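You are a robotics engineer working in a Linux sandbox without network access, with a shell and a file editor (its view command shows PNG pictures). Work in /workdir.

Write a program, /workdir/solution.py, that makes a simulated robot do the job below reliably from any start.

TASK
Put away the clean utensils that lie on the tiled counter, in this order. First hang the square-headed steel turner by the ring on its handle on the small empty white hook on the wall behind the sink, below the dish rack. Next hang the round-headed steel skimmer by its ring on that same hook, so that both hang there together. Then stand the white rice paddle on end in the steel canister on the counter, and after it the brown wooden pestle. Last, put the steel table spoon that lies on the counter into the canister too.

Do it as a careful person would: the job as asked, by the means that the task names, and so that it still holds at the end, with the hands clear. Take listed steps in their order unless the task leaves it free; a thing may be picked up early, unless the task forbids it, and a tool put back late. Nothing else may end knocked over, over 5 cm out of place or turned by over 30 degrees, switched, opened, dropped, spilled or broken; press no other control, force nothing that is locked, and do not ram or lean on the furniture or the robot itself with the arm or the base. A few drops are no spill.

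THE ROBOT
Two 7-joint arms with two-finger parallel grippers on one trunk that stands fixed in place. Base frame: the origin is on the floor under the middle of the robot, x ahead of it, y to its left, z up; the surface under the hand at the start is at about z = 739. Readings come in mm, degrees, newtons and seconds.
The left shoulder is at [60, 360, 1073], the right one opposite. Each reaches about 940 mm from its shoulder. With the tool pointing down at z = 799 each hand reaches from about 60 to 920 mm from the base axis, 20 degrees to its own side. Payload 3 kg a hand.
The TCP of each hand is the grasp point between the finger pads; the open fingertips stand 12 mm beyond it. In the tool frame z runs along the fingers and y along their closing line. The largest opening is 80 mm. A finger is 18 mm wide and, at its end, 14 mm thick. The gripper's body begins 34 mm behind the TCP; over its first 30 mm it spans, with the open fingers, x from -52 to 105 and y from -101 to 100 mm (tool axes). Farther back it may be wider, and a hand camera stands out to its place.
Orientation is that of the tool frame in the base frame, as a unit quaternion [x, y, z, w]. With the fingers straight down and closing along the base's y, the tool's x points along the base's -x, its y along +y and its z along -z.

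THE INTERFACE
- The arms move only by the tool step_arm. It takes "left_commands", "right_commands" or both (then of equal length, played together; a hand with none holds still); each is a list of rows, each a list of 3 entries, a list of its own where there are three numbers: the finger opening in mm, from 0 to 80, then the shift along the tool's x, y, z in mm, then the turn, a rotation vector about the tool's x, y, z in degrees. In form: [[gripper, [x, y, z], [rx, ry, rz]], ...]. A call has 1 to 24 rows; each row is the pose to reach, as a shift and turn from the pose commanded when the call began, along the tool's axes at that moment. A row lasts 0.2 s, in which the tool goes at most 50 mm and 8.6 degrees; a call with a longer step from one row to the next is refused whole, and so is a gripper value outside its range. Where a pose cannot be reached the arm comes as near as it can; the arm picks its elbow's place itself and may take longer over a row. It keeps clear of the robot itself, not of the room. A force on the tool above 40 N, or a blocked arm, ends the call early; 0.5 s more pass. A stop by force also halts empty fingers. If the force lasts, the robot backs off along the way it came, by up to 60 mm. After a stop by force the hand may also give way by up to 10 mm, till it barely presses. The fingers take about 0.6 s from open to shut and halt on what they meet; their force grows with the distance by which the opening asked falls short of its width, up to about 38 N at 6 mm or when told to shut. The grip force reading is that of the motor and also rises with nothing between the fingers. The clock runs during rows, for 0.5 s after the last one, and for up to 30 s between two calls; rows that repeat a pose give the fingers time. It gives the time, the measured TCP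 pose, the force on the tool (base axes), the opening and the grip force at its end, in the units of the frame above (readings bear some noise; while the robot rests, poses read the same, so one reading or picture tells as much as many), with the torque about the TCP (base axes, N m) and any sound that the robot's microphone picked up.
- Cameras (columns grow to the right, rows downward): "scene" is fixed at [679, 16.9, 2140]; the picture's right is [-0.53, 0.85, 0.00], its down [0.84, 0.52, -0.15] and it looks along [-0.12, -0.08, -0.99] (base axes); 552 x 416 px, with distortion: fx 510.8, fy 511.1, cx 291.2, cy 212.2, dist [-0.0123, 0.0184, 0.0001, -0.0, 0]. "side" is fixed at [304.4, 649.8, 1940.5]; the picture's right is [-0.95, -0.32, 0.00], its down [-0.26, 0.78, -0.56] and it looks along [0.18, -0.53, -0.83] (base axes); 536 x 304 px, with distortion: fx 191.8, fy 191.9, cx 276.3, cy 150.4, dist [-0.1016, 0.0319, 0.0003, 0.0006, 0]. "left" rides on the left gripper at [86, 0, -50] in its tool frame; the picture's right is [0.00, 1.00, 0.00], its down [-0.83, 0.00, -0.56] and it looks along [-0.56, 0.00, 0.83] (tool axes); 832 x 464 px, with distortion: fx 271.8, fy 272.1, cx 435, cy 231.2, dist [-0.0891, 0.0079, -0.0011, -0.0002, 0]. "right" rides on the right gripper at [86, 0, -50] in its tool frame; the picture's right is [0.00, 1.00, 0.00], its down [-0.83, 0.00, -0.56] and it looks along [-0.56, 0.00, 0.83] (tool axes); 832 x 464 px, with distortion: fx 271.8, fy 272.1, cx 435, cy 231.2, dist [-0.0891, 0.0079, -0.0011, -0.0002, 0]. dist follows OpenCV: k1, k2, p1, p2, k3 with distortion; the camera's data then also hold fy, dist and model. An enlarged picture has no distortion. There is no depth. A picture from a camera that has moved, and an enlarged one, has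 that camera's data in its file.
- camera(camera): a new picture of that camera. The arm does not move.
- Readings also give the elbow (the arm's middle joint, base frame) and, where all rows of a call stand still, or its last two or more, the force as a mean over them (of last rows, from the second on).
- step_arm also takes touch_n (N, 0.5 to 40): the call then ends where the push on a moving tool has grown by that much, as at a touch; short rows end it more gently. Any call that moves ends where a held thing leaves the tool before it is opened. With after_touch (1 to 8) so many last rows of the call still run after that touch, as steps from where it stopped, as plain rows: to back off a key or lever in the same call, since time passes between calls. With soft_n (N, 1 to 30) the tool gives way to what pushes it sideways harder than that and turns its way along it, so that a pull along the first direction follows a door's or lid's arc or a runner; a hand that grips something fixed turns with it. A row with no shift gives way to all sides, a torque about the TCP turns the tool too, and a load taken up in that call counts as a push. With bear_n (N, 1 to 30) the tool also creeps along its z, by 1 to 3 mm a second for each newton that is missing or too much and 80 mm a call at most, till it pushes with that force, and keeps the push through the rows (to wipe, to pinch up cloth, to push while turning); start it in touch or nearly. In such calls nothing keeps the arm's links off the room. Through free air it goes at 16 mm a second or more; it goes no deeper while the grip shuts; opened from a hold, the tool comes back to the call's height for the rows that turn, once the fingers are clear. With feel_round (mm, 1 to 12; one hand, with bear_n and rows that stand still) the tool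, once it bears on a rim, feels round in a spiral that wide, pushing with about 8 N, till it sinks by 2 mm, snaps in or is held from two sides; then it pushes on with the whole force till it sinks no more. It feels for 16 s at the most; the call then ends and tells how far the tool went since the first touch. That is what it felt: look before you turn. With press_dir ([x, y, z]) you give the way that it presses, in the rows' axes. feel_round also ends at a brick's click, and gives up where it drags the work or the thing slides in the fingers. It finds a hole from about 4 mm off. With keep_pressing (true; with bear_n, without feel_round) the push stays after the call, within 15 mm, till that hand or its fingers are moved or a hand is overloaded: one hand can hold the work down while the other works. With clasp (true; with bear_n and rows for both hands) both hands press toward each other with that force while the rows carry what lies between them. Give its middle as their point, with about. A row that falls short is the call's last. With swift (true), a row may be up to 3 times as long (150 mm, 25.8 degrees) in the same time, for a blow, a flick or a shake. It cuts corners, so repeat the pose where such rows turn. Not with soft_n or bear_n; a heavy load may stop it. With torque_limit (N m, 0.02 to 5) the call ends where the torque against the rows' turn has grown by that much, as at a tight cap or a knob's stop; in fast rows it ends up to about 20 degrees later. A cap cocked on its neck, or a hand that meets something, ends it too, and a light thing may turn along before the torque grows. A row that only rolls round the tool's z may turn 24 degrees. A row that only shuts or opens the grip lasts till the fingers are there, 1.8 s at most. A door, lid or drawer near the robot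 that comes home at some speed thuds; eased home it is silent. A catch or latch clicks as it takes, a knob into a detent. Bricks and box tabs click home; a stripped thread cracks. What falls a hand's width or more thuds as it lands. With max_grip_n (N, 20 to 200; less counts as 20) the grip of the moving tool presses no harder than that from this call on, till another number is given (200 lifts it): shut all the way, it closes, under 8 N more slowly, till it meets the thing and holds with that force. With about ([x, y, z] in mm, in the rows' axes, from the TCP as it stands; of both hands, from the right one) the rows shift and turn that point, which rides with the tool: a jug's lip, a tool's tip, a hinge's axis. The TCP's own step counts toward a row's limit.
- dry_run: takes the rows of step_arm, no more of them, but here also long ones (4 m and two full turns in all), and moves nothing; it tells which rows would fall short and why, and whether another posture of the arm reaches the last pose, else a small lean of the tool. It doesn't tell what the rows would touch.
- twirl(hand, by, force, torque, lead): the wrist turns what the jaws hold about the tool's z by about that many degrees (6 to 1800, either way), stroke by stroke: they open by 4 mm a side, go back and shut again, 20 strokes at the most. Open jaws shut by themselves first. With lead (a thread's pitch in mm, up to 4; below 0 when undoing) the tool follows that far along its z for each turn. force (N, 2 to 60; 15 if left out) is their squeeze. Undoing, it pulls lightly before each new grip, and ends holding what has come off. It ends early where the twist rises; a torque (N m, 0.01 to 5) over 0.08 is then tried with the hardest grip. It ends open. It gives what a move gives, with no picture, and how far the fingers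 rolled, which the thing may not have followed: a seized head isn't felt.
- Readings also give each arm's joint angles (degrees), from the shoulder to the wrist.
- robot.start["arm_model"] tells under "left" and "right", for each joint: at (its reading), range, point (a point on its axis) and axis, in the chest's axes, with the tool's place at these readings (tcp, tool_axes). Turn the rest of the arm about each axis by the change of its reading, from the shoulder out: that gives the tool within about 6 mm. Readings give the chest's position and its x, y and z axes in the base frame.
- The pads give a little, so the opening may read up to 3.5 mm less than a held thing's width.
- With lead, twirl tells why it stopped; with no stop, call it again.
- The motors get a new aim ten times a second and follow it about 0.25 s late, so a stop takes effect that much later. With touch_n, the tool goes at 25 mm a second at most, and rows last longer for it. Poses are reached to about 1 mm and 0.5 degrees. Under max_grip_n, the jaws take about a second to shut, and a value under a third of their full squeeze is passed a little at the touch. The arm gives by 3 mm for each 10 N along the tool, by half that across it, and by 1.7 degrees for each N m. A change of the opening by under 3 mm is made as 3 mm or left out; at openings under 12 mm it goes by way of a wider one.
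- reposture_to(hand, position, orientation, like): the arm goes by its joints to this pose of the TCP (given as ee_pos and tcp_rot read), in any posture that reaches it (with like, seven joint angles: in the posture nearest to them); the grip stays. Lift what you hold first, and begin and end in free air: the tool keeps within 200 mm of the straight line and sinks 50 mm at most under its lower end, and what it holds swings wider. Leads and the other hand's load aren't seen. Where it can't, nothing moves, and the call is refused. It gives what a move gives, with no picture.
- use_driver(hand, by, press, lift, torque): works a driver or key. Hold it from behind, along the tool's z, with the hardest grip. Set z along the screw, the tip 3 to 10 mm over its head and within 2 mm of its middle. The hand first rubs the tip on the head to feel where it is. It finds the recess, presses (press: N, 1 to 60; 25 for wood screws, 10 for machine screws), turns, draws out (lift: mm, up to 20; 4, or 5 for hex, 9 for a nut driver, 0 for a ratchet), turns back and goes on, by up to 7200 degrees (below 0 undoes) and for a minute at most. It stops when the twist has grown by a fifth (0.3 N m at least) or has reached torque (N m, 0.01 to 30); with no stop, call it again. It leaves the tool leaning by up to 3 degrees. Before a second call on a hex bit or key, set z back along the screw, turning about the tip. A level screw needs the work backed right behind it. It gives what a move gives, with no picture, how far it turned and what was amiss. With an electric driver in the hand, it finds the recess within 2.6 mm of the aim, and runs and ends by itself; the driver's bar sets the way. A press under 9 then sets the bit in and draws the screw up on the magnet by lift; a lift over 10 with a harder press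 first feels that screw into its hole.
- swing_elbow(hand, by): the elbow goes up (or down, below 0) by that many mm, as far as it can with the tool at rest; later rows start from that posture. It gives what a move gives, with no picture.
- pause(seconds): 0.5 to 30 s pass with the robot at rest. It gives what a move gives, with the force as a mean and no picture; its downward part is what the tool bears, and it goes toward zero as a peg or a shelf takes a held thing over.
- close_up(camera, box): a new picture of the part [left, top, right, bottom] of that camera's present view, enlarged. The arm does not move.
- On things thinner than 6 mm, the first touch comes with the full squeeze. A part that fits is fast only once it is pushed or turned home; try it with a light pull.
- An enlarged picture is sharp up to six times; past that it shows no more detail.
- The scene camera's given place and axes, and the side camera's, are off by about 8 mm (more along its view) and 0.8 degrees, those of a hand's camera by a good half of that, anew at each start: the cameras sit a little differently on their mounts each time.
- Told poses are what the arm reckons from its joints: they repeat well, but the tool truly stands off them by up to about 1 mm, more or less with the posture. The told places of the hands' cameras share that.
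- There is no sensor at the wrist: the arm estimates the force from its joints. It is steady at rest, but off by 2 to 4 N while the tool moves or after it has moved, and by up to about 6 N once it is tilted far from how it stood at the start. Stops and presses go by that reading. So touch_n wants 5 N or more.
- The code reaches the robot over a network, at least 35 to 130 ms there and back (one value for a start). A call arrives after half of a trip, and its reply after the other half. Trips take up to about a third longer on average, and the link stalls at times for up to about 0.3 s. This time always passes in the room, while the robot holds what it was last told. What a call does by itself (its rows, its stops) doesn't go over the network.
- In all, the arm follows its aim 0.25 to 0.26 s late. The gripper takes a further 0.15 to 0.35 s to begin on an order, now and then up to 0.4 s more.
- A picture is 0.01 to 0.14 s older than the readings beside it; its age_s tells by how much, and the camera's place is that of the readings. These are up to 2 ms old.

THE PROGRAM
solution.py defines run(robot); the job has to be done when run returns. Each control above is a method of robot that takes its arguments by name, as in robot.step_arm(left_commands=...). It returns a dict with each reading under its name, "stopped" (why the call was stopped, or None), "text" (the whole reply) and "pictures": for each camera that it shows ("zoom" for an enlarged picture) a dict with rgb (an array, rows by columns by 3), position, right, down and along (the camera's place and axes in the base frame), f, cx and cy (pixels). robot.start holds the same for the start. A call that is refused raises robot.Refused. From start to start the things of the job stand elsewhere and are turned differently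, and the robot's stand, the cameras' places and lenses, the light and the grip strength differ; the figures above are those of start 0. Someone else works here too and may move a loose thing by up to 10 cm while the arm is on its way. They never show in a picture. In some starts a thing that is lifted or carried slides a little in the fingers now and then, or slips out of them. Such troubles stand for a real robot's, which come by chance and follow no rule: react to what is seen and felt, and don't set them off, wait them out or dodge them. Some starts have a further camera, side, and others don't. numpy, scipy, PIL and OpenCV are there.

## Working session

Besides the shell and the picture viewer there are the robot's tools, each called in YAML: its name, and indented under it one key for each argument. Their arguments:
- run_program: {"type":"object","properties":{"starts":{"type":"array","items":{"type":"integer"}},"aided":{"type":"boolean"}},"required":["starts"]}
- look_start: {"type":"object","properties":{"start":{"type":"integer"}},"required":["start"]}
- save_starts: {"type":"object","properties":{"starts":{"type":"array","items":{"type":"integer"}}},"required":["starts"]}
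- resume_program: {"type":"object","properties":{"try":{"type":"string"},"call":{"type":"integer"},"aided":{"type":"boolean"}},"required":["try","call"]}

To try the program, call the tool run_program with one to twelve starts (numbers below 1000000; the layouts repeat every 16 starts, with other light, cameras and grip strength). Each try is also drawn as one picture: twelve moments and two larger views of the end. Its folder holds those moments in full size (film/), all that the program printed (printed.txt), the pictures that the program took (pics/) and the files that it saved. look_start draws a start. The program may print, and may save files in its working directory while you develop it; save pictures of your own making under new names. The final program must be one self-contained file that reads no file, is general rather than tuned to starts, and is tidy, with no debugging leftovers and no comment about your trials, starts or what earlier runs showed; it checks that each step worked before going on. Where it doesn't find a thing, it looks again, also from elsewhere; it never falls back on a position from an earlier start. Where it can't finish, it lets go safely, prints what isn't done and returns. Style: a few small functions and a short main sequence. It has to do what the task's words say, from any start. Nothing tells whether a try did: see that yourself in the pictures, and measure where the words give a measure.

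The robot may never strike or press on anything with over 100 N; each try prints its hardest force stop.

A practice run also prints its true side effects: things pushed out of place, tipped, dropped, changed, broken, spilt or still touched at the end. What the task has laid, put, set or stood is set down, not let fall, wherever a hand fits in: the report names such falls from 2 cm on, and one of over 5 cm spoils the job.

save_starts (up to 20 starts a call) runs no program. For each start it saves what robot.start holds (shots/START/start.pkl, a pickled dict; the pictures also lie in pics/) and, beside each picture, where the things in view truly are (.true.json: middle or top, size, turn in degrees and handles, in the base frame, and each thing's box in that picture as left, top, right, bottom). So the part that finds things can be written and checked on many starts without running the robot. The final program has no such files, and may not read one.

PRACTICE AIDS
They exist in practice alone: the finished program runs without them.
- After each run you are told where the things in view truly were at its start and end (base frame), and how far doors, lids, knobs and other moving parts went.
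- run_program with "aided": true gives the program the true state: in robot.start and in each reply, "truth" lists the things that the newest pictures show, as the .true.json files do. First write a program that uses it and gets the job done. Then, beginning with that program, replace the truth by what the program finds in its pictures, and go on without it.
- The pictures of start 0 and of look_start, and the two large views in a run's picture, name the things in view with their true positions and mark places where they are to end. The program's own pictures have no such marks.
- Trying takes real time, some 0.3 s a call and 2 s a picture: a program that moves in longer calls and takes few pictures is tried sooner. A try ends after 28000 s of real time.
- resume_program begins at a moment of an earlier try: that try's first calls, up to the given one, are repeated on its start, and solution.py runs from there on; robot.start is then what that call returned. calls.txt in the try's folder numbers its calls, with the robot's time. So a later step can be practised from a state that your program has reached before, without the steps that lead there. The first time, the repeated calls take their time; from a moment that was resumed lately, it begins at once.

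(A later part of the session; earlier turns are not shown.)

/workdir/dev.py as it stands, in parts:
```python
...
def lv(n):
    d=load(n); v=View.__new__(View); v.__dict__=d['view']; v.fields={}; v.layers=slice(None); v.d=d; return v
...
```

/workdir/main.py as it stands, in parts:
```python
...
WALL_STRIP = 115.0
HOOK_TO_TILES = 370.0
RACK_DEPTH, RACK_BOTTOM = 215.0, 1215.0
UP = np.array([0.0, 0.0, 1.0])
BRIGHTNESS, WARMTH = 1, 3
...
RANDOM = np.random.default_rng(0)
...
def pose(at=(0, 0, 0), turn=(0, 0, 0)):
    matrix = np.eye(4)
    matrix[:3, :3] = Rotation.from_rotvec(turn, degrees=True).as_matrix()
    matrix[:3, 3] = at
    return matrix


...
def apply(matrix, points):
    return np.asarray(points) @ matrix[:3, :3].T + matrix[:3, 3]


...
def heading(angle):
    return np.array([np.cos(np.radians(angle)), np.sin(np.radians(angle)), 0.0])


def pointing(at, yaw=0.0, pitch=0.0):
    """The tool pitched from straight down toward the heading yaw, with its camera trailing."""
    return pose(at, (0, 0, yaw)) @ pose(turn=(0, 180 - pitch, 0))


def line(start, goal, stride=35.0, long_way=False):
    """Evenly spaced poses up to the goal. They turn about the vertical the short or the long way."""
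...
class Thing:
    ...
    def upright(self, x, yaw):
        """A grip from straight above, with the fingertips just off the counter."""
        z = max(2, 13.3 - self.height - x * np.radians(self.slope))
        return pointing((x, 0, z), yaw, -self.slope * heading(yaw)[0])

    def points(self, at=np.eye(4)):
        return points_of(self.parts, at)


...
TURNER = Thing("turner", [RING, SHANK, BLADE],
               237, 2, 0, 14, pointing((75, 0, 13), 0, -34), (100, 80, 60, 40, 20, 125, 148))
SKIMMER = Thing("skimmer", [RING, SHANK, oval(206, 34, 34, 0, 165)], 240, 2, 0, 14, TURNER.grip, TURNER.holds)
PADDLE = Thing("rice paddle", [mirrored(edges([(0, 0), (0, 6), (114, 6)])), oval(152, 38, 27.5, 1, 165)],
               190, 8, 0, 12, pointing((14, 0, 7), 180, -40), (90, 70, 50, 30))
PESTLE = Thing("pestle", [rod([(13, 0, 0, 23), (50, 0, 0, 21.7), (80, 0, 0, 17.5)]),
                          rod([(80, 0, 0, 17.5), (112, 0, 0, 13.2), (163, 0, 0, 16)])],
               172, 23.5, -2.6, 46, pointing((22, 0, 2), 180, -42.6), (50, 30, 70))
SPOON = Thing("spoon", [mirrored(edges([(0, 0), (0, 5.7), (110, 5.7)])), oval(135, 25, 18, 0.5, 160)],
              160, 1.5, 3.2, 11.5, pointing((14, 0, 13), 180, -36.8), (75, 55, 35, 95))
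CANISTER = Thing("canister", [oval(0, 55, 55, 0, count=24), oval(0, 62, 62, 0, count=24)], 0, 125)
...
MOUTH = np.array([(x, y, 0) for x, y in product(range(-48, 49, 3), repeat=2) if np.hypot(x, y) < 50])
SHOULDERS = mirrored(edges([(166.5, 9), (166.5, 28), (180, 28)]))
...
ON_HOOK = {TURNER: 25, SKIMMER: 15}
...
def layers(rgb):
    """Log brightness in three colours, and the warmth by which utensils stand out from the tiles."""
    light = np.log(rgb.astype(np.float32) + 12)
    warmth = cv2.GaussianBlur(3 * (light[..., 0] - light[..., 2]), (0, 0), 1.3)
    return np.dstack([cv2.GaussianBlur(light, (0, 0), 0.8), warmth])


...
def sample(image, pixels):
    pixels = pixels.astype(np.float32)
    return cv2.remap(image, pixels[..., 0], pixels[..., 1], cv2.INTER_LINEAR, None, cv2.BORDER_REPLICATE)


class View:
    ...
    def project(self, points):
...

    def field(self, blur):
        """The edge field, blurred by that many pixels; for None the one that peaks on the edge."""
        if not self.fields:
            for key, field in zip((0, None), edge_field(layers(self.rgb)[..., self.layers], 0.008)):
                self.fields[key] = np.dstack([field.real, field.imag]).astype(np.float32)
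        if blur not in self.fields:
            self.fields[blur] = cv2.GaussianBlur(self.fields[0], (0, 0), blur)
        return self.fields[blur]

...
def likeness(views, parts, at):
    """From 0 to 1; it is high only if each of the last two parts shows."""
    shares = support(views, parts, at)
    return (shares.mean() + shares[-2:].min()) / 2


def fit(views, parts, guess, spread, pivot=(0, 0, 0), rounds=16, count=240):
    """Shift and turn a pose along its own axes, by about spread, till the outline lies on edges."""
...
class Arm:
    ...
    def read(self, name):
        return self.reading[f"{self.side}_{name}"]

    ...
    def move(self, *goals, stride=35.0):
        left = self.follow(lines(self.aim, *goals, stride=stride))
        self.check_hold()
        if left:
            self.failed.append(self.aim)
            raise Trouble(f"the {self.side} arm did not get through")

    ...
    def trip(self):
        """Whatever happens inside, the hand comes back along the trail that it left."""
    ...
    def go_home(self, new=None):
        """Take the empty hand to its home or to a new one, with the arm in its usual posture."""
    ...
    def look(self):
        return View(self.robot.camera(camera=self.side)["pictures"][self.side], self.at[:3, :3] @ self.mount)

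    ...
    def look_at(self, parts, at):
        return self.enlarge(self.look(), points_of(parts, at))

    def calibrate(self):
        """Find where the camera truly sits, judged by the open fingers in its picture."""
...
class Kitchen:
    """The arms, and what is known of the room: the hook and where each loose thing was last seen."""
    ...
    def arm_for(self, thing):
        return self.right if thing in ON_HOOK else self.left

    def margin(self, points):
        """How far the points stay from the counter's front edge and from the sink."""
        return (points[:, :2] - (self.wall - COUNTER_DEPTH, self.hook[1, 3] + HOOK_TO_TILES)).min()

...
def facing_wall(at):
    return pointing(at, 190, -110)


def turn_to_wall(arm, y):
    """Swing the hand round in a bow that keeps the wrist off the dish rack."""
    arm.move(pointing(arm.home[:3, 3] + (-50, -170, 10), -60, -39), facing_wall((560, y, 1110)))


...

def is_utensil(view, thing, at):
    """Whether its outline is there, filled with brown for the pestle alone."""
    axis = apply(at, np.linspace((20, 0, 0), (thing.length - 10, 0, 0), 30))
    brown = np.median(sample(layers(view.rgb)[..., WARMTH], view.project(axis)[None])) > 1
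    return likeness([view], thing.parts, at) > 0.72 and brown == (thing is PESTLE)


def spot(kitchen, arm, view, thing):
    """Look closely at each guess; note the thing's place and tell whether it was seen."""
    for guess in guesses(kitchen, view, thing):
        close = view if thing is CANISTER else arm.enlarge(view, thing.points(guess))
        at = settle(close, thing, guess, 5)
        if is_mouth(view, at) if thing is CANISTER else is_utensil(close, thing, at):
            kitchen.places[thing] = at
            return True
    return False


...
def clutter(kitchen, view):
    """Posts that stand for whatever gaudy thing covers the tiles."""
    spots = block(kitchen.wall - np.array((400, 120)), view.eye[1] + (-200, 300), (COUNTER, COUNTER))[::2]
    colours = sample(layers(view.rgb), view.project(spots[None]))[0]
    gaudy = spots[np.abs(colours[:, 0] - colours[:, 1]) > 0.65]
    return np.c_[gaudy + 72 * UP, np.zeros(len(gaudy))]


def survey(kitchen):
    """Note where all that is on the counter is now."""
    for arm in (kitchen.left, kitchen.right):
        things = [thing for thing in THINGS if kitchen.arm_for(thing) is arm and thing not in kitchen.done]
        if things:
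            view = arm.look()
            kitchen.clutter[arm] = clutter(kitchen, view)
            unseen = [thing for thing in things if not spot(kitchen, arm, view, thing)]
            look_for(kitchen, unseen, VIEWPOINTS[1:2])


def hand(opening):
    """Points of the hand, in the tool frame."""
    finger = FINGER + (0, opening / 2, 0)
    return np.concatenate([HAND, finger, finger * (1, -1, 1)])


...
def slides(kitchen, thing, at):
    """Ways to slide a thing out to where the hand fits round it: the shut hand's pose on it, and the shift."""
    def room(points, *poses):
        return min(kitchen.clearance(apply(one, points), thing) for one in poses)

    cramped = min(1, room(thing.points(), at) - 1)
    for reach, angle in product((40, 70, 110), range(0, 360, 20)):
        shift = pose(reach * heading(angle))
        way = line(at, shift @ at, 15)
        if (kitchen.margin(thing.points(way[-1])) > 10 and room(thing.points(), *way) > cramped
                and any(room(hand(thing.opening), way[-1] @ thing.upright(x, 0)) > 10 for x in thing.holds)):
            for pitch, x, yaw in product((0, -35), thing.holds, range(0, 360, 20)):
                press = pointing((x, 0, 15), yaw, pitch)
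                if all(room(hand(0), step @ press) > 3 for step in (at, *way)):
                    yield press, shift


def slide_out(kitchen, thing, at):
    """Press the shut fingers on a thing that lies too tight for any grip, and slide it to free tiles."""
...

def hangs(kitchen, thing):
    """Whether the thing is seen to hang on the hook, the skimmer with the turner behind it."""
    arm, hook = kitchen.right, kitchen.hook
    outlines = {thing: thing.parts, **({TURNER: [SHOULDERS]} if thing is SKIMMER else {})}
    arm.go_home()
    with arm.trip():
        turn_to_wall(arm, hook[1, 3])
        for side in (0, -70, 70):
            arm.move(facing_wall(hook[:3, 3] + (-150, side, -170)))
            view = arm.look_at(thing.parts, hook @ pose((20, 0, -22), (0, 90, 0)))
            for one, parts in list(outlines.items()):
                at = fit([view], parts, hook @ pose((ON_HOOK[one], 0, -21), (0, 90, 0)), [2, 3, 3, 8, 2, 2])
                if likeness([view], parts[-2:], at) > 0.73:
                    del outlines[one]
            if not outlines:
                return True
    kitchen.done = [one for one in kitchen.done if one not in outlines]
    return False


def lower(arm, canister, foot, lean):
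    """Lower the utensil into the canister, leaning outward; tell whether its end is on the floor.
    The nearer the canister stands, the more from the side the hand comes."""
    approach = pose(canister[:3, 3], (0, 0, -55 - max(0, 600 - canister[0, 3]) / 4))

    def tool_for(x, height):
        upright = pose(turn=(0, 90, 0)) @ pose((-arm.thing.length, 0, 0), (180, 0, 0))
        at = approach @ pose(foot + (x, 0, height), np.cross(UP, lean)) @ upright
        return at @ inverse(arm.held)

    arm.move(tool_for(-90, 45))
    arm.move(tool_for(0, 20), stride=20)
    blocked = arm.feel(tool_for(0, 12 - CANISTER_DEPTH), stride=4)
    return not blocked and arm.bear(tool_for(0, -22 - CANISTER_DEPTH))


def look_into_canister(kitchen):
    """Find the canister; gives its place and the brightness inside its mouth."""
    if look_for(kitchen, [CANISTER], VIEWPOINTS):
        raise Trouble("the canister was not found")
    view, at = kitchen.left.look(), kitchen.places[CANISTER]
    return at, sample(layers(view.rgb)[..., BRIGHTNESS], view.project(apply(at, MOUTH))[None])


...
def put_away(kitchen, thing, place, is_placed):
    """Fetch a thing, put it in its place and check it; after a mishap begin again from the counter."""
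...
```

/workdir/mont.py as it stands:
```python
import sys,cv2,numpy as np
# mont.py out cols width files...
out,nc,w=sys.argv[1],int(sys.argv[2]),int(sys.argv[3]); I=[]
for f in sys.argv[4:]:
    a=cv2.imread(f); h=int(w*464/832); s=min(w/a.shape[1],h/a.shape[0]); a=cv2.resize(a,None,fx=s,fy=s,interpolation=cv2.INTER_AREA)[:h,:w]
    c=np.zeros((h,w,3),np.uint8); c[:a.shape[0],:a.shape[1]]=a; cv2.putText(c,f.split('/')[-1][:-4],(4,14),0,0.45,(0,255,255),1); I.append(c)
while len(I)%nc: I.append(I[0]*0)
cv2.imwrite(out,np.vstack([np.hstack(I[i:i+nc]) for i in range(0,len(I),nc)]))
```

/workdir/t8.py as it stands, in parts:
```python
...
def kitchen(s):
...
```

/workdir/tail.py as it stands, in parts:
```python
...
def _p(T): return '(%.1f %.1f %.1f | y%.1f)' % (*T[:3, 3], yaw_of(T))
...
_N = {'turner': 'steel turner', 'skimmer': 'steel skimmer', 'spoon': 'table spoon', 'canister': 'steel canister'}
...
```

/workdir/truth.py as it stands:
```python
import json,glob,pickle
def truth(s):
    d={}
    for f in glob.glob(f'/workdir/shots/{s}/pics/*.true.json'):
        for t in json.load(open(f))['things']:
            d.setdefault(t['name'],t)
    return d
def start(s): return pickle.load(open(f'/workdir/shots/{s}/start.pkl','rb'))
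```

```bash
cd /workdir && sed -i 's/HOOK_TO_TILES = 370.0/HOOK_TO_TILES = 300.0/' main.py; ls *.py | tr '\n' ' '; cat > tail_slide.py <<'E'

def _where(k, th):
    k.left.look(); t = _truth.get(_N.get(th.name, th.name)); return t['centre'], t['yaw'], t['tilt']
def _run0(robot):
    k = Kitchen(robot)
    k.hook = pose((806, -504, 1188)); k.done = [TURNER, SKIMMER, PADDLE, PESTLE]
    k.left.home = pointing((k.wall - 340, 396, 1060)); k.left.rest = k.left.read("joint angles")
    k.right.home = k.right.aim; k.right.rest = k.right.read("joint angles")
    k.left.go_home(); k.left.calibrate()
    s0 = slides
    for want in (0, -35, -35):
        k.left.go_home(); survey(k); at = k.places[SPOON]
        def sl(*a):
            for p, s in s0(*a):
                if (abs(p[2, 2]) < .9) == (want != 0) and np.linalg.norm(s[:3, 3]) > 50:
                    _last[:] = p, s; yield p, s
        globals()['slides'] = sl
        a = _where(k, SPOON)
        try: slide_out(k, SPOON, at)
        except Trouble as e: print(e); continue
        print('slide', want, _p(_last[0]), _last[1][:3, 3].round(), a, '->', _where(k, SPOON))
    globals()['slides'] = s0
    put_away(k, SPOON, stand, stands); print('done')
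_last = []
E
cat main.py tail.py tail_slide.py > solution.py; python3 -c "import solution"
```

```text
aid.py base.py dev.py ds.py fp.py kin.py main.py main_v1.py main_v2.py main_v3.py main_v4.py main_v5.py mont.py p1_old.py p1_vision.py show.py solution.py solution_014.py st.py t1.py t10.py t11.py t12.py t13.py t14.py t15.py t16.py t17.py t18.py t19.py t2.py t20.py t21.py t22.py t23.py t24.py t3.py t4.py t5.py t6.py t7.py t8.py t9.py tail.py truth.py x1.py 
```

resume_program:
  try: "022_start104"
  call: 278
  aided: true

```text
start 104: the program ran to its end; ended at 773 s after 119 calls; force stops 0; side effects: none; picture: runs/023_start104/film.png
truly, at the start (base frame, mm): steel turner middle [511.0, -80.0, 741.0], turned -90.0 degrees; white hook top [821.0, -504.0, 1175.0], turned -90.0 degrees; steel skimmer middle [513.0, 50.0, 741.0], turned -90.0 degrees; rice paddle middle [400.0, 180.0, 744.0], turned -57.0 degrees; rack pot top [645.0, 174.0, 743.0], turned 137.0 degrees; pestle middle [593.0, 362.0, 759.0], turned -90.0 degrees; table spoon middle [406.0, 605.0, 741.0], turned 34.0 degrees; steel canister middle [645.0, 174.0, 802.0], turned 137.0 degrees; rice bowl middle [710.0, -235.0, 1379.0], turned -90.0 degrees; rice bowl middle [710.0, -299.0, 1379.0], turned -90.0 degrees; steel dipper middle [802.0, 162.0, 1262.0], turned 0.0 degrees; rice bowl middle [710.0, -363.0, 1379.0], turned -90.0 degrees; towel loop middle [816.0, 435.0, 1375.0], turned -90.0 degrees; hand towel middle [816.0, 435.0, 1158.0], its own corners [[801.0, 499.0, 1059.0], [814.0, 367.0, 1107.0], [825.0, 378.0, 1069.0], [835.0, 495.0, 1107.0]], 17% lying open; hand towel middle [812.0, 69.0, 1187.0], its own corners [[789.0, 115.0, 1139.0], [806.0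, 4.0, 1051.0], [816.0, 72.0, 1367.0], [832.0, 114.0, 1130.0]], 19% lying open; towel loop middle [816.0, 72.0, 1381.0], turned -90.0 degrees
truly, at the end (base frame, mm): steel turner middle [828.0, -504.0, 1057.0], turned 99.0 degrees; white hook top [821.0, -504.0, 1175.0], turned -90.0 degrees; steel skimmer middle [818.0, -504.0, 1054.0], turned 100.0 degrees; rice paddle middle [673.0, 135.0, 834.0], turned 126.0 degrees; pestle middle [667.0, 169.0, 829.0], turned -31.0 degrees; table spoon middle [636.0, 152.0, 805.0], turned 135.0 degrees; steel canister middle [645.0, 174.0, 802.0], turned 137.0 degrees; bag of garlic middle [739.0, 622.0, 1160.0], turned -90.0 degrees; hand towel middle [816.0, 435.0, 1158.0], its own corners [[801.0, 499.0, 1059.0], [814.0, 367.0, 1107.0], [825.0, 378.0, 1069.0], [835.0, 495.0, 1107.0]], 17% lying open; kitchen tap spout middle [736.0, -310.0, 976.0], turned to 0.0 degrees (shut -45.0, open 25.0); plastic colander middle [717.0, 520.0, 774.0], turned -90.0 degrees; steel dipper middle [802.0, 162.0, 1262.0], turned 0.0 degrees; rice bowl middle [710.0, -299.0, 1379.0], turned -90.0 degrees; rice bowl middle [710.0, -235.0, 1379.0], turned -90.0 degrees; rice bowl middle [710.0, -363.0, 1379.0], turned -90.0 degrees; rice bowl middle [710.0, -427.0, 1379.0], turned -90.0 degrees
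truly, parts that move: kitchen tap spout turns from -45 (shut) to 25 (open) degrees: 0 at the start, 0 to 0 on the way, 0 at the end; kitchen tap lever turns from 0 (shut) to 50 (open) degrees: 0 at the start, 0 to 0 on the way, 0 at the end
slide 0 (95.0 0.0 15.0 | y-160.0) [-66.  24.   0.] ([598.0, 390.0, 741.0], 168.0, 3) -> ([534.0, 413.0, 741.0], 168.0, 3)
slide -35 (75.0 0.0 15.0 | y-0.0) [-35.  61.   0.] ([534.0, 413.0, 741.0], 168.0, 3) -> ([503.0, 472.0, 741.0], 168.0, 3)
slide -35 (75.0 0.0 15.0 | y-0.0) [-12.  69.   0.] ([503.0, 472.0, 741.0], 168.0, 3) -> ([494.0, 539.0, 741.0], 170.0, 3)
done
```

```bash
cd /workdir && cat > tail_slide.py <<'E'

def _where(k, th):
    k.arm_for(th).look(); t = _truth.get(_N.get(th.name, th.name)); return t['centre'], t['yaw'], t['tilt']
_pa0 = put_away; _s0 = slides; _last = []
def put_away(k, th, *a):
    arm = k.arm_for(th); arm.go_home(); survey(k)
    want = RANDOM.random() < .3
    def sl(*a):
        for p, s in _s0(*a):
            if (abs(p[2, 2]) < .9) == want and np.linalg.norm(s[:3, 3]) > 50:
                _last[:] = p, s; yield p, s
    globals()['slides'] = sl
    b = _where(k, th)
    try:
        slide_out(k, th, k.places[th]); c = _where(k, th)
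        print('slide', th.name, want, _p(_last[0]), _last[1][:2, 3].round(), 'true', np.subtract(c[0], b[0]), 'yaw', b[1], c[1], 'tilt', b[2], c[2])
    except Trouble as e: print(e)
    globals()['slides'] = _s0
    _pa0(k, th, *a)
E
cat main.py tail.py tail_slide.py > solution.py; python3 -c "import solution"
```

```text
(no output)
```

run_program:
  starts: [70,73]
  aided: true

```text
start 70: the program ran to its end; ended at 832 s after 449 calls; force stops 0; side effects: none; picture: runs/024_start70/film.png
truly, at the start (base frame, mm): steel turner middle [511.0, -80.0, 741.0], turned -90.0 degrees; white hook top [821.0, -504.0, 1175.0], turned -90.0 degrees; steel skimmer middle [513.0, 50.0, 741.0], turned -90.0 degrees; rice paddle middle [416.0, 219.0, 744.0], turned -76.0 degrees; rack pot top [638.0, 213.0, 743.0], turned 140.0 degrees; pestle middle [593.0, 363.0, 759.0], turned -90.0 degrees; table spoon middle [490.0, 483.0, 741.0], turned -31.0 degrees; steel canister middle [638.0, 213.0, 802.0], turned 140.0 degrees; steel dipper middle [802.0, 162.0, 1262.0], turned 0.0 degrees; rice bowl middle [710.0, -235.0, 1379.0], turned -90.0 degrees; rice bowl middle [710.0, -299.0, 1379.0], turned -90.0 degrees; towel loop middle [816.0, 72.0, 1381.0], turned -90.0 degrees; hand towel middle [812.0, 69.0, 1187.0], its own corners [[789.0, 115.0, 1139.0], [806.0, 4.0, 1051.0], [816.0, 72.0, 1367.0], [832.0, 114.0, 1130.0]], 19% lying open; hand towel middle [816.0, 435.0, 1158.0], its own corners [[801.0, 500.0, 1059.0], [814.0, 368.0, 1107.0], [825.0, 378.0, 1069.0], [835.0, 496.0, 1107.0]], 17% lying open; rice bowl middle [710.0, -363.0, 1379.0], turned -90.0 degrees; rice bowl middle [710.0, -427.0, 1379.0], turned -90.0 degrees
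truly, at the end (base frame, mm): steel turner middle [831.0, -504.0, 1057.0], turned 94.0 degrees; white hook top [821.0, -504.0, 1175.0], turned -90.0 degrees; steel skimmer middle [820.0, -504.0, 1054.0], turned 104.0 degrees; rice paddle middle [665.0, 175.0, 833.0], turned 133.0 degrees; rack pot top [638.0, 213.0, 743.0], turned 141.0 degrees; pestle middle [658.0, 210.0, 828.0], turned 50.0 degrees; table spoon middle [629.0, 193.0, 804.0], turned 134.0 degrees; steel canister middle [638.0, 213.0, 802.0], turned 141.0 degrees; bag of garlic middle [739.0, 622.0, 1160.0], turned -90.0 degrees; hand towel middle [816.0, 435.0, 1158.0], its own corners [[801.0, 500.0, 1059.0], [814.0, 368.0, 1107.0], [825.0, 378.0, 1069.0], [835.0, 496.0, 1107.0]], 17% lying open; kitchen tap spout middle [736.0, -310.0, 976.0], turned to 0.0 degrees (shut -45.0, open 25.0); plastic colander middle [716.0, 520.0, 774.0], turned -90.0 degrees; steel dipper middle [802.0, 162.0, 1262.0], turned 0.0 degrees; rice bowl middle [710.0, -299.0, 1379.0], turned -90.0 degrees; small cup middle [670.0, -492.0, 1353.0], turned 110.0 degrees; rice bowl middle [710.0, -235.0, 1379.0], turned -90.0 degrees
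truly, parts that move: kitchen tap spout turns from -45 (shut) to 25 (open) degrees: 0 at the start, 0 to 0 on the way, 0 at the end; kitchen tap lever turns from 0 (shut) to 50 (open) degrees: 0 at the start, 0 to 0 on the way, 0 at the end; infrared hob dial turns from 0 (shut) to 180 (open) degrees: 0 at the start, 0 to 0 on the way, 0 at the end
slide turner False (100.0 0.0 15.0 | y-0.0) [70.  0.] true [69.  0.  0.] yaw -90.0 -90.0 tilt 90 90
slide skimmer True (100.0 0.0 15.0 | y160.0) [70.  0.] true [46.  1.  0.] yaw -90.0 -90.0 tilt 90 90
slide rice paddle False (90.0 0.0 15.0 | y-0.0) [-35.  61.] true [-35.  60.   0.] yaw -76.0 -76.0 tilt 0 0
slide pestle True (50.0 0.0 15.0 | y160.0) [-54.  45.] true [-16.   3.   0.] yaw -90.0 -70.0 tilt 92 92
slide spoon True (75.0 0.0 15.0 | y-0.0) [35. 61.] true [33. 60.  0.] yaw -31.0 -31.0 tilt 3 3
All five utensils are put away.

start 73: the program ran to its end; ended at 1289 s after 930 calls; force stops 0; side effects: none; picture: runs/024_start73/film.png
truly, at the start (base frame, mm): steel turner middle [611.0, -80.0, 741.0], turned -90.0 degrees; white hook top [921.0, -504.0, 1175.0], turned -90.0 degrees; steel skimmer middle [613.0, 50.0, 741.0], turned -90.0 degrees; rice paddle middle [515.0, 195.0, 744.0], turned -44.0 degrees; rack pot top [707.0, 220.0, 743.0], turned -36.0 degrees; pestle middle [693.0, 362.0, 759.0], turned -90.0 degrees; table spoon middle [566.0, 590.0, 741.0], turned 111.0 degrees; steel canister middle [707.0, 220.0, 802.0], turned -36.0 degrees; steel dipper middle [902.0, 162.0, 1262.0], turned 0.0 degrees; rice bowl middle [810.0, -235.0, 1379.0], turned -90.0 degrees; rice bowl middle [810.0, -299.0, 1379.0], turned -90.0 degrees; hand towel middle [916.0, 435.0,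 1158.0], its own corners [[901.0, 499.0, 1059.0], [914.0, 367.0, 1107.0], [925.0, 378.0, 1069.0], [935.0, 495.0, 1107.0]], 17% lying open; towel loop middle [916.0, 72.0, 1381.0], turned -90.0 degrees; hand towel middle [912.0, 69.0, 1187.0], its own corners [[889.0, 115.0, 1139.0], [906.0, 3.0, 1051.0], [916.0, 72.0, 1367.0], [932.0, 114.0, 1130.0]], 19% lying open; rice bowl middle [810.0, -363.0, 1379.0], turned -90.0 degrees
truly, at the end (base frame, mm): steel turner middle [930.0, -504.0, 1056.0], turned 99.0 degrees; steel skimmer middle [681.0, 52.0, 741.0], turned -90.0 degrees; rice paddle middle [736.0, 182.0, 834.0], turned 136.0 degrees; rack pot top [707.0, 220.0, 743.0], turned -36.0 degrees; pestle middle [728.0, 215.0, 828.0], turned 78.0 degrees; table spoon middle [698.0, 198.0, 805.0], turned 138.0 degrees; steel canister middle [707.0, 220.0, 802.0], turned -36.0 degrees; hand towel middle [916.0, 435.0, 1158.0], its own corners [[901.0, 499.0, 1059.0], [914.0, 367.0, 1107.0], [925.0, 378.0, 1069.0], [935.0, 495.0, 1107.0]], 17% lying open; bag of garlic middle [839.0, 622.0, 1160.0], turned -90.0 degrees; plastic colander middle [817.0, 520.0, 774.0], turned -90.0 degrees; steel dipper middle [902.0, 162.0, 1262.0], turned 0.0 degrees
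truly, parts that move: kitchen tap spout turns from -45 (shut) to 25 (open) degrees: 0 at the start, 0 to 0 on the way, 0 at the end; kitchen tap lever turns from 0 (shut) to 50 (open) degrees: 0 at the start, 0 to 0 on the way, 0 at the end; infrared hob dial turns from 0 (shut) to 180 (open) degrees: 0 at the start, 0 to 0 on the way, 0 at the end
slide turner False (100.0 0.0 15.0 | y-0.0) [70.  0.] true [71.  0.  0.] yaw -90.0 -90.0 tilt 90 90
slide skimmer False (100.0 0.0 15.0 | y20.0) [70.  0.] true [68.  2.  0.] yaw -90.0 -90.0 tilt 90 90
Trying again: the skimmer is not seen in its place
Trying again: the skimmer is not seen in its place
Trying again: the skimmer is not seen in its place
Trying again: the skimmer is not seen in its place
Trying again: the skimmer is not seen in its place
Trying again: the skimmer is not seen in its place
Trying again: the skimmer is not seen in its place
slide rice paddle False (90.0 0.0 15.0 | y20.0) [70.  0.] true [69. -1.  0.] yaw -44.0 -43.0 tilt 0 0
slide pestle True (50.0 0.0 15.0 | y140.0) [-35.  61.] true [-13.  22.   0.] yaw -90.0 -69.0 tilt 92 92
slide spoon False (75.0 0.0 15.0 | y-160.0) [70.  0.] true [70. -1.  0.] yaw 111.0 111.0 tilt 3 3
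All five utensils are put away.
```

```bash
cd /workdir && grep -n "like.*skimmer" runs/024_start73/log.txt | cut -c1-175 | sed -n '4,32p'; grep -n "like hangs" runs/024_start73/log.txt | cut -c1-130 | tail -14; cat show.py
```

```text
126: 278.0    like survey>spot>is_utensil skimmer v145 (501.5 52.5 741.0 | 0.0 0.0 -0.4) [0.89 0.85 0.82] 0.84 TRUE [-3.1 -1.8  0. ] tilt 90/-0 age 0
139: 327.5    like survey>spot>is_utensil skimmer v161 (505.2 56.1 741.0 | 0.0 0.0 -0.6) [0.   0.61 0.04] 0.13 TRUE [61.2 -2.2  0. ] tilt 90/-0 age 0
140: 327.5    like survey>spot>is_utensil skimmer v162 (569.0 55.3 741.0 | 0.0 0.0 -0.8) [0.75 0.85 0.32] 0.48 TRUE [-2.6 -1.8  0. ] tilt 90/-0 age 0
141: 327.5    like survey>spot>is_utensil skimmer v163 (737.1 -405.3 741.0 | 0.0 0.0 105.5) [0.34 0.4  0.12] 0.20 TRUE [341.1 -67.8   0. ] tilt 90/-0 age 0
142: 327.5    like survey>spot>is_utensil skimmer v164 (633.3 348.2 741.0 | 0.0 0.0 -9.2) [0.48 0.16 0.17] 0.22 TRUE [ -20.1 -284.8    0. ] tilt 90/-0 age 0
144: 332.0    like look_for>spot>is_utensil skimmer v167 (505.0 55.0 741.0 | 0.0 0.0 -0.4) [ 0.12  0.51 -0.01] 0.10 TRUE [61.4 -1.7  0. ] tilt 90/-0 age 0
145: 332.0    like look_for>spot>is_utensil skimmer v168 (569.6 54.8 741.0 | 0.0 0.0 -0.7) [0.69 0.88 0.43] 0.55 TRUE [-3.2 -1.4  0. ] tilt 90/-0 age 0
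146: 332.0    like look_for>spot>is_utensil skimmer v169 (610.3 -438.4 741.0 | 0.0 0.0 89.1) [0.28 0.5  0.24] 0.29 TRUE [376.9 -62.7   0. ] tilt 90/-0 age 0
147: 332.0    like look_for>spot>is_utensil skimmer v170 (714.4 -412.3 741.0 | 0.0 0.0 40.4) [0.28 0.2  0.4 ] 0.25 TRUE [160.7 375.4   0. ] tilt 90/-0 age 0
150: 336.0    like look_for>spot>is_utensil skimmer v174 (504.5 56.9 741.0 | 0.0 0.0 -0.8) [0.06 0.56 0.05] 0.14 TRUE [62.  -2.6  0. ] tilt 90/-0 age 0
151: 336.0    like look_for>spot>is_utensil skimmer v175 (569.0 55.5 741.0 | 0.0 0.0 -0.9) [0.78 0.89 0.48] 0.60 TRUE [-2.5 -1.9  0. ] tilt 90/-0 age 0
152: 336.0    like look_for>spot>is_utensil skimmer v176 (615.2 -414.5 741.0 | 0.0 0.0 -22.4) [0.35 0.01 0.25] 0.11 TRUE [-231.2  456.4    0. ] tilt 90/-0 age 0
153: 336.0    like look_for>spot>is_utensil skimmer v177 (737.4 -405.1 741.0 | 0.0 0.0 105.7) [0.34 0.4  0.06] 0.17 TRUE [340.7 -69.3   0. ] tilt 90/-0 age 0
156: 339.8    like look_for>spot>is_utensil skimmer v181 (501.4 51.6 741.0 | 0.0 0.0 0.9) [0.07 0.5  0.08] 0.15 TRUE [64.9 -2.5  0. ] tilt 90/-0 age 0
157: 339.8    like look_for>spot>is_utensil skimmer v182 (569.2 55.0 741.0 | 0.0 0.0 -0.9) [0.68 0.89 0.47] 0.57 TRUE [-2.8 -1.2  0. ] tilt 90/-0 age 0
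158: 339.8    like look_for>spot>is_utensil skimmer v183 (625.2 -339.3 741.0 | 0.0 0.0 -36.1) [0.34 0.15 0.26] 0.20 TRUE [-300.   349.1    0. ] tilt 90/-0 age 0
159: 339.8    like look_for>spot>is_utensil skimmer v184 (851.4 -320.3 741.0 | -0.0 -0.0 -142.5) [0.32 0.36 0.4 ] 0.36 TRUE [-206.  -399.1    0. ] tilt 90/-0 age 0
162: 344.5    like look_for>spot>is_utensil skimmer v188 (503.4 54.3 741.0 | 0.0 0.0 0.6) [0.07 0.49 0.1 ] 0.16 TRUE [63. -4.  0.] tilt 90/-0 age 0
163: 344.5    like look_for>spot>is_utensil skimmer v189 (425.4 -404.7 741.0 | 0.0 0.0 7.6) [ 0.37 -0.02  0.29] 0.09 TRUE [199.5 418.6   0. ] tilt 90/-0 age 0
164: 344.5    like look_for>spot>is_utensil skimmer v190 (713.8 -490.2 741.0 | 0.0 0.0 110.9) [0.41 0.27 0.29] 0.29 TRUE [ 403.7 -162.6    0. ] tilt 90/-0 age 0
165: 344.5    like look_for>spot>is_utensil skimmer v191 (611.4 -465.4 741.0 | 0.0 0.0 95.4) [0.36 0.18 0.23] 0.22 TRUE [ 394.1 -117.6    0. ] tilt 90/-0 age 0
168: 349.6    like look_for>spot>is_utensil skimmer v195 (504.3 53.1 741.0 | 0.0 0.0 -0.1) [0.04 0.6  0.01] 0.11 TRUE [62.1 -0.9  0. ] tilt 90/-0 age 0
169: 349.6    like look_for>spot>is_utensil skimmer v196 (568.4 54.7 741.0 | 0.0 0.0 -0.7) [0.68 0.86 0.53] 0.61 TRUE [-2.  -1.2  0. ] tilt 90/-0 age 0
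170: 349.6    like look_for>spot>is_utensil skimmer v197 (417.2 298.2 741.0 | 0.0 0.0 -43.9) [0.19 0.68 0.66] 0.59 TRUE [246.2   5.3   0. ] tilt 90/-0 age 0
171: 349.6    like look_for>spot>is_utensil skimmer v198 (809.3 -244.3 741.0 | -0.0 -0.0 -175.0) [0.37 0.27 0.33] 0.30 TRUE [ -12.6 -306.3    0. ] tilt 90/-0 age 0
174: 354.6    like look_for>spot>is_utensil skimmer v202 (502.8 59.6 741.0 | 0.0 0.0 -2.3) [ 0.03  0.51 -0.  ] 0.09 TRUE [63.8 -0.5  0. ] tilt 90/-0 age 0
175: 354.6    like look_for>spot>is_utensil skimmer v203 (706.6 -290.7 741.0 | 0.0 0.0 -83.2) [0.53 0.2  0.23] 0.26 TRUE [-457.9   15.2    0. ] tilt 90/-0 age 0
176: 354.6    like look_for>spot>is_utensil skimmer v204 (833.6 -535.6 741.0 | 0.0 0.0 89.2) [0.25 0.99 0.19] 0.33 TRUE [470.9 160.7   0. ] tilt 90/-0 age 0
177: 354.6    like look_for>spot>is_utensil skimmer v205 (628.2 -459.2 741.0 | 0.0 0.0 -38.1) [ 0.32 -0.05  0.37] 0.08 TRUE [-388.2  435.     0. ] tilt 90/-0 age 0
420: 638.5    like hangs turner v484 (930.8 -505.0 1162.4 | -4.8 87.0 5.5) [0.88] 0.88 TRUE [-6.9  0.6 -6.2] tilt 1/87 age 0
422: 640.2    like hangs skimmer v487 (925.2 -508.0 1166.7 | -3.5 88.7 5.2) [0.92 0.61] 0.69 TRUE [ 317.5  573.  -198.4] tilt 90/8
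424: 642.2    like hangs skimmer v490 (923.9 -507.1 1165.0 | -7.7 86.4 8.9) [0.93 0.29] 0.45 TRUE [ 305.4  590.9 -160.3] tilt 90/8
478: 703.7    like hangs skimmer v552 (928.2 -507.1 1167.1 | -2.4 89.4 3.9) [0.93 0.53] 0.63 TRUE [ 318.5  568.  -212.2] tilt 90/8
479: 703.7    like hangs turner v552 (928.9 -508.4 1166.8 | -0.3 89.5 3.5) [0.93] 0.93 TRUE [-2.2  0.5  0.2] tilt 1/88 age 0
481: 705.5    like hangs skimmer v555 (931.3 -507.1 1168.6 | -2.6 90.6 4.3) [0.96 0.63] 0.71 TRUE [ 326.7  567.8 -202.2] tilt 90/8
483: 707.6    like hangs skimmer v558 (928.0 -508.4 1166.2 | -2.3 88.6 4.3) [0.93 0.28] 0.44 TRUE [ 318.   567.5 -215.9] tilt 90/8
537: 769.1    like hangs skimmer v620 (927.6 -507.7 1166.9 | -0.1 88.3 1.9) [0.95 0.57] 0.67 TRUE [ 315.6  556.3 -246.8] tilt 90/8
538: 769.1    like hangs turner v620 (930.5 -503.0 1165.2 | 5.1 88.3 -4.9) [0.91] 0.91 TRUE [-4.  -1.4 -3.3] tilt 1/88 age 0
540: 770.9    like hangs skimmer v623 (930.8 -506.6 1168.7 | -8.8 90.0 10.1) [0.96 0.57] 0.67 TRUE [ 322.5  591.9 -126.3] tilt 90/
542: 772.8    like hangs skimmer v626 (929.4 -508.1 1166.6 | -2.6 89.6 5.3) [0.93 0.35] 0.50 TRUE [ 326.9  566.6 -201.7] tilt 90/8
596: 836.1    like hangs skimmer v688 (928.2 -507.7 1167.2 | -2.1 89.5 4.2) [0.91 0.45] 0.56 TRUE [ 323.1  565.7 -210.6] tilt 90/8
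597: 836.1    like hangs turner v688 (931.0 -503.5 1165.6 | 3.9 88.7 -3.7) [0.95] 0.95 TRUE [-3.6 -1.  -3.4] tilt 1/89 age 0
599: 837.8    like hangs skimmer v691 (933.6 -506.2 1169.6 | -1.7 92.2 2.5) [0.97 0.66] 0.74 TRUE [ 328.   564.8 -210. ] tilt 90/8
import sys,os,subprocess,glob
from dev import *
# show.py run start cols width tags...
R=glob.glob(f'runs/*{sys.argv[1]}_start{sys.argv[2]}')[0]; F=[]
for t in sys.argv[5:]:
    t=next(k for k in range(int(t),9999) if os.path.exists(f"{R}/v{k:03d}.pkl")); f=f"{R}/v{t:03d}"
    if os.path.exists(f+'.jpg'): F.append(f+'.jpg')
    else: cv2.imwrite(f'v/{int(t):03d}.png',lv(f).rgb[:,:,::-1]); F.append(f'v/{int(t):03d}.png')
subprocess.run(['python3','mont.py','v/m.png',*sys.argv[3:5],*F])
```

```bash
cd /workdir && python3 show.py 024 73 2 620 162 168 691 555
```

```text
(no output)
```

View /workdir/v/m.png

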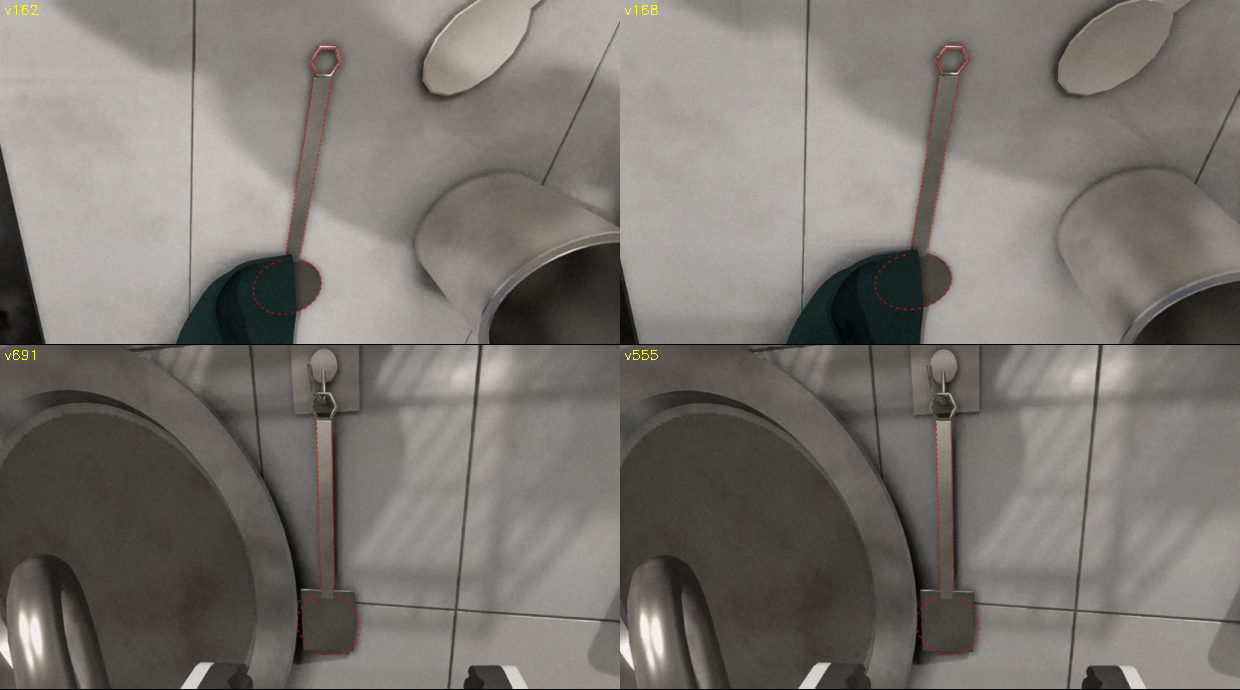

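```bash
cd /workdir && cat > t25.py <<'E'
from dev import *
import re
# hang views: skimmer / turner likeness with both outlines
for f in sorted(glob.glob('runs/0[12]*/log.txt'))[-26:]:
    R=f[:-8]; out=[]
    for l in open(f):
        if m:=re.search(r'like \S*hangs (skimmer) (v\d+) \((\S+) (\S+) (\S+) \| (\S+) (\S+) (\S+)\).*TRUE \[(.*?)\]',l):
            if not os.path.exists(R+'/'+m[2]+'.pkl'): continue
            v=lv(R+'/'+m[2]); g=pose([float(x) for x in m.groups()[2:5]],(0,90,0)); ok=np.abs([float(x) for x in m[9].split()]).max()<30
            r=[]
            for th in (SKIMMER,TURNER):
                at=fit([v],th.parts,g,[2,3,3,8,2,2]); r.append(likeness([v],th.parts[-2:],at))
            out.append('%s%.2f/%.2f'%('+' if ok else '-',*r))
    if out: print(R[5:],*out[:14])
E
python3 t25.py
```

```text
017_start37 +0.91/0.51
017_start38 +0.83/0.69
017_start39 +0.92/0.65
017_start40 +0.89/0.62
017_start47 +0.92/0.63
019_start52 +0.88/0.57
019_start56 +0.96/0.57
019_start57 +0.82/0.67
019_start59 +0.94/0.51
019_start61 +0.90/0.62
019_start62 +0.94/0.50
020_start49 +0.72/0.63 +0.78/0.55 +0.66/0.56 +0.78/0.67
020_start50 +0.88/0.52
020_start57 +0.80/0.70
020_start58 +0.85/0.65
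020_start61 +0.90/0.64
020_start62 +0.85/0.70
021_start67 +0.94/0.54
021_start68 +0.83/0.68
021_start72 +0.90/0.63
021_start74 +0.89/0.60
021_start76 +0.96/0.55
021_start79 +0.87/0.66
024_start70 +0.89/0.64
024_start73 -0.57/0.87 -0.69/0.86 -0.58/0.86 -0.64/0.89 -0.73/0.91 -0.49/0.88 -0.64/0.86 -0.65/0.90 -0.58/0.89 -0.63/0.92 -0.71/0.91 -0.47/0.90 -0.68/0.87 -0.69/0.89
```

```bash
cd /workdir && python3 - <<'E'
s=open('main.py').read()
old=s[s.index('def hangs('):s.index('def lower(')]
new='''def hanging(view, hook, thing, parts):
    """How much the picture is like these parts of a thing that hangs on the hook."""
    at = fit([view], parts, hook @ pose((ON_HOOK[thing], 0, -21), (0, 90, 0)), [2, 3, 3, 8, 2, 2])
    return likeness([view], parts[-2:], at)


def hangs(kitchen, thing):
    """Whether the thing is seen to hang on the hook, the skimmer with the turner behind it."""
    arm, hook = kitchen.right, kitchen.hook
    outlines = {thing: thing.parts, **({TURNER: [SHOULDERS]} if thing is SKIMMER else {})}
    arm.go_home()
    with arm.trip():
        turn_to_wall(arm, hook[1, 3])
        for side in (0, -70, 70):
            arm.move(facing_wall(hook[:3, 3] + (-150, side, -170)))
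            view = arm.look_at(thing.parts, hook @ pose((20, 0, -22), (0, 90, 0)))
            for one, parts in list(outlines.items()):
                rival = hanging(view, hook, TURNER, TURNER.parts) if one is SKIMMER else 0
                if hanging(view, hook, one, parts) > max(0.73, rival):
                    del outlines[one]
            if not outlines:
                return True
    kitchen.done = [one for one in kitchen.done if one not in outlines]
    return False


'''
s=s.replace(old,new)
old=s[s.index('def is_utensil('):s.index('def spot(')]
new='''def is_utensil(view, thing, at):
    """Whether its outline is there, filled with brown for the pestle alone. A cloth may cover
    a part of its head."""
    *handle, head = thing.parts
    bare = ~view.gaudy(apply(at, head[:, 0, :3]))
    parts = [*handle, head[bare]] if bare.mean() > 0.3 else thing.parts
    axis = apply(at, np.linspace((20, 0, 0), (thing.length - 10, 0, 0), 30))
    brown = np.median(view.colours(axis)[:, WARMTH]) > 1
    return likeness([view], parts, at) > 0.72 and brown == (thing is PESTLE)


'''
s=s.replace(old,new)
old=s[s.index('    colours = sample(layers(view.rgb), view.project(spots[None]))[0]'):s.index('def survey(')]
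new='''    gaudy = spots[view.gaudy(spots)]
    return np.c_[gaudy + 72 * UP, np.zeros(len(gaudy))]


'''
s=s.replace(old,new)
s=s.replace('''    def field(self, blur):
''','''    def colours(self, points):
        return sample(layers(self.rgb), self.project(points)[None])[0]

    def gaudy(self, points):
        """Which of the points show a strong red or green."""
        red, green = self.colours(points).T[:2]
        return np.abs(red - green) > 0.65

    def field(self, blur):
''')
s=s.replace('''    view, at = kitchen.left.look(), kitchen.places[CANISTER]
    return at, sample(layers(view.rgb)[..., BRIGHTNESS], view.project(apply(at, MOUTH))[None])
''','''    at = kitchen.places[CANISTER]
    return at, kitchen.left.look().colours(apply(at, MOUTH))[:, BRIGHTNESS]
''')
old=s[s.index('    cramped = min(1, room('):s.index('            for pitch, x, yaw in product((0, -35)')]
new='''    body = thing.points()
    cramped = min(1, room(body, at) - 1)
    for reach, angle in product((40, 70, 110), range(0, 360, 20)):
        shift = pose(reach * heading(angle))
        way, end = line(at, shift @ at, 15), shift @ at
        if (min(kitchen.margin(apply(end, body)), room(body, end)) > 10 and room(body, *way) > cramped
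                and any(room(hand(thing.opening), end @ thing.upright(x, 0)) > 10 for x in thing.holds)):
'''
s=s.replace(old,new)
s=s.replace('''    """Ways to slide a thing out to where the hand fits round it: the shut hand's pose on it, and the shift."""''','''    """Ways to slide a thing to where the hand fits round it: the shut hand's pose on it, and the shift."""''')
open('main.py','w').write(s)
E
awk 'length>110' main.py; cat > t26.py <<'E'
from dev import *
import re,main,collections
N={'turner':TURNER,'skimmer':SKIMMER,'paddle':PADDLE,'pestle':PESTLE,'spoon':SPOON}
cnt=collections.Counter()
for f in sorted(glob.glob('runs/02[0134]*/log.txt')):
    R=f[:-8]
    for l in open(f):
        if m:=re.search(r'like \S*is_utensil (\w+) (v\d+) \((\S+) (\S+) (\S+) \| (\S+) (\S+) (\S+)\) \[.*?\] (\S+) TRUE \[(.*?)\]',l):
            th=N[m[1]]; at=pose([float(x) for x in m.groups()[2:5]],[float(x) for x in m.groups()[5:8]]); ok=np.abs([float(x) for x in m[10].split()]).max()<10
            old=float(m[9])>.72
            if ok and old and cnt[(True,True,True)]>150: continue
            new=bool(is_utensil(lv(R+'/'+m[2]),th,at)); cnt[(bool(ok),old,new)]+=1
            if new and not ok or (ok and not new and cnt[(True,old,False)]<8): print(R,m[1],m[2],ok,old,new,m[9])
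print(cnt)
E
python3 t26.py; export OMP_NUM_THREADS=1; (timeout 450 python3 t24.py 4 300 > v/o4.txt &  timeout 450 python3 t24.py 0 150 > v/o2.txt; wait); cat v/o4.txt v/o2.txt | grep -v "slide-up n\|slide-work n" | tail -40
```

```text
runs/024_start70 skimmer v156 True False False 0.60
runs/024_start70 skimmer v162 True False False 0.66
runs/024_start70 skimmer v169 True False False 0.64
runs/024_start70 skimmer v176 True False False 0.64
runs/024_start70 skimmer v190 True False False 0.61
runs/024_start73 skimmer v162 True False False 0.48
runs/024_start73 skimmer v168 True False False 0.55
Counter({(False, False, False): 279, (True, True, True): 151, (True, False, False): 44})
3 [  75. -106.] 84 col 89 cl 15 NONE n8 3.4s
0 [107.  24.] 156 col 21 cl 42 NONE n27 5.3s
13 [142. -63.] 46 col 20 cl 24 NONE n2 1.1s
14 [  62. -100.] -174 col 114 cl 11 NONE n0 3.6s
1 [ 71. -62.] -150 col 53 cl 39 NONE n20 2.6s
12 [ 124. -106.] 142 col 112 cl 19 NONE n11 1.5s
spoon Counter({'work': 138, 'up': 137, 'slide-up': 17, 'NONE': 6, 'slide-work': 2})
10 [40. 22.] -97 col 344 cl 0 NONE n0 0.0s
4 [100. 109.] -114 col 244 cl 0 NONE n0 0.0s
7 [70. 54.] 107 col 319 cl 0 NONE n0 0.0s
6 [130. -92.] 119 col 454 cl 25 NONE n0 0.0s
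4 [82. 31.] 123 col 355 cl 0 NONE n0 0.0s
14 [ 78. 120.] -153 col 283 cl 0 NONE n0 0.0s
1 [ 2. 99.] -29 col 391 cl 0 NONE n0 0.1s
8 [72. 31.] 102 col 336 cl 0 NONE n0 0.0s
7 [70. 42.] 120 col 345 cl 0 NONE n0 0.0s
10 [-41.  90.] -58 col 381 cl 0 NONE n0 0.0s
turner Counter({'work': 91, 'up': 49, 'NONE': 10})
```

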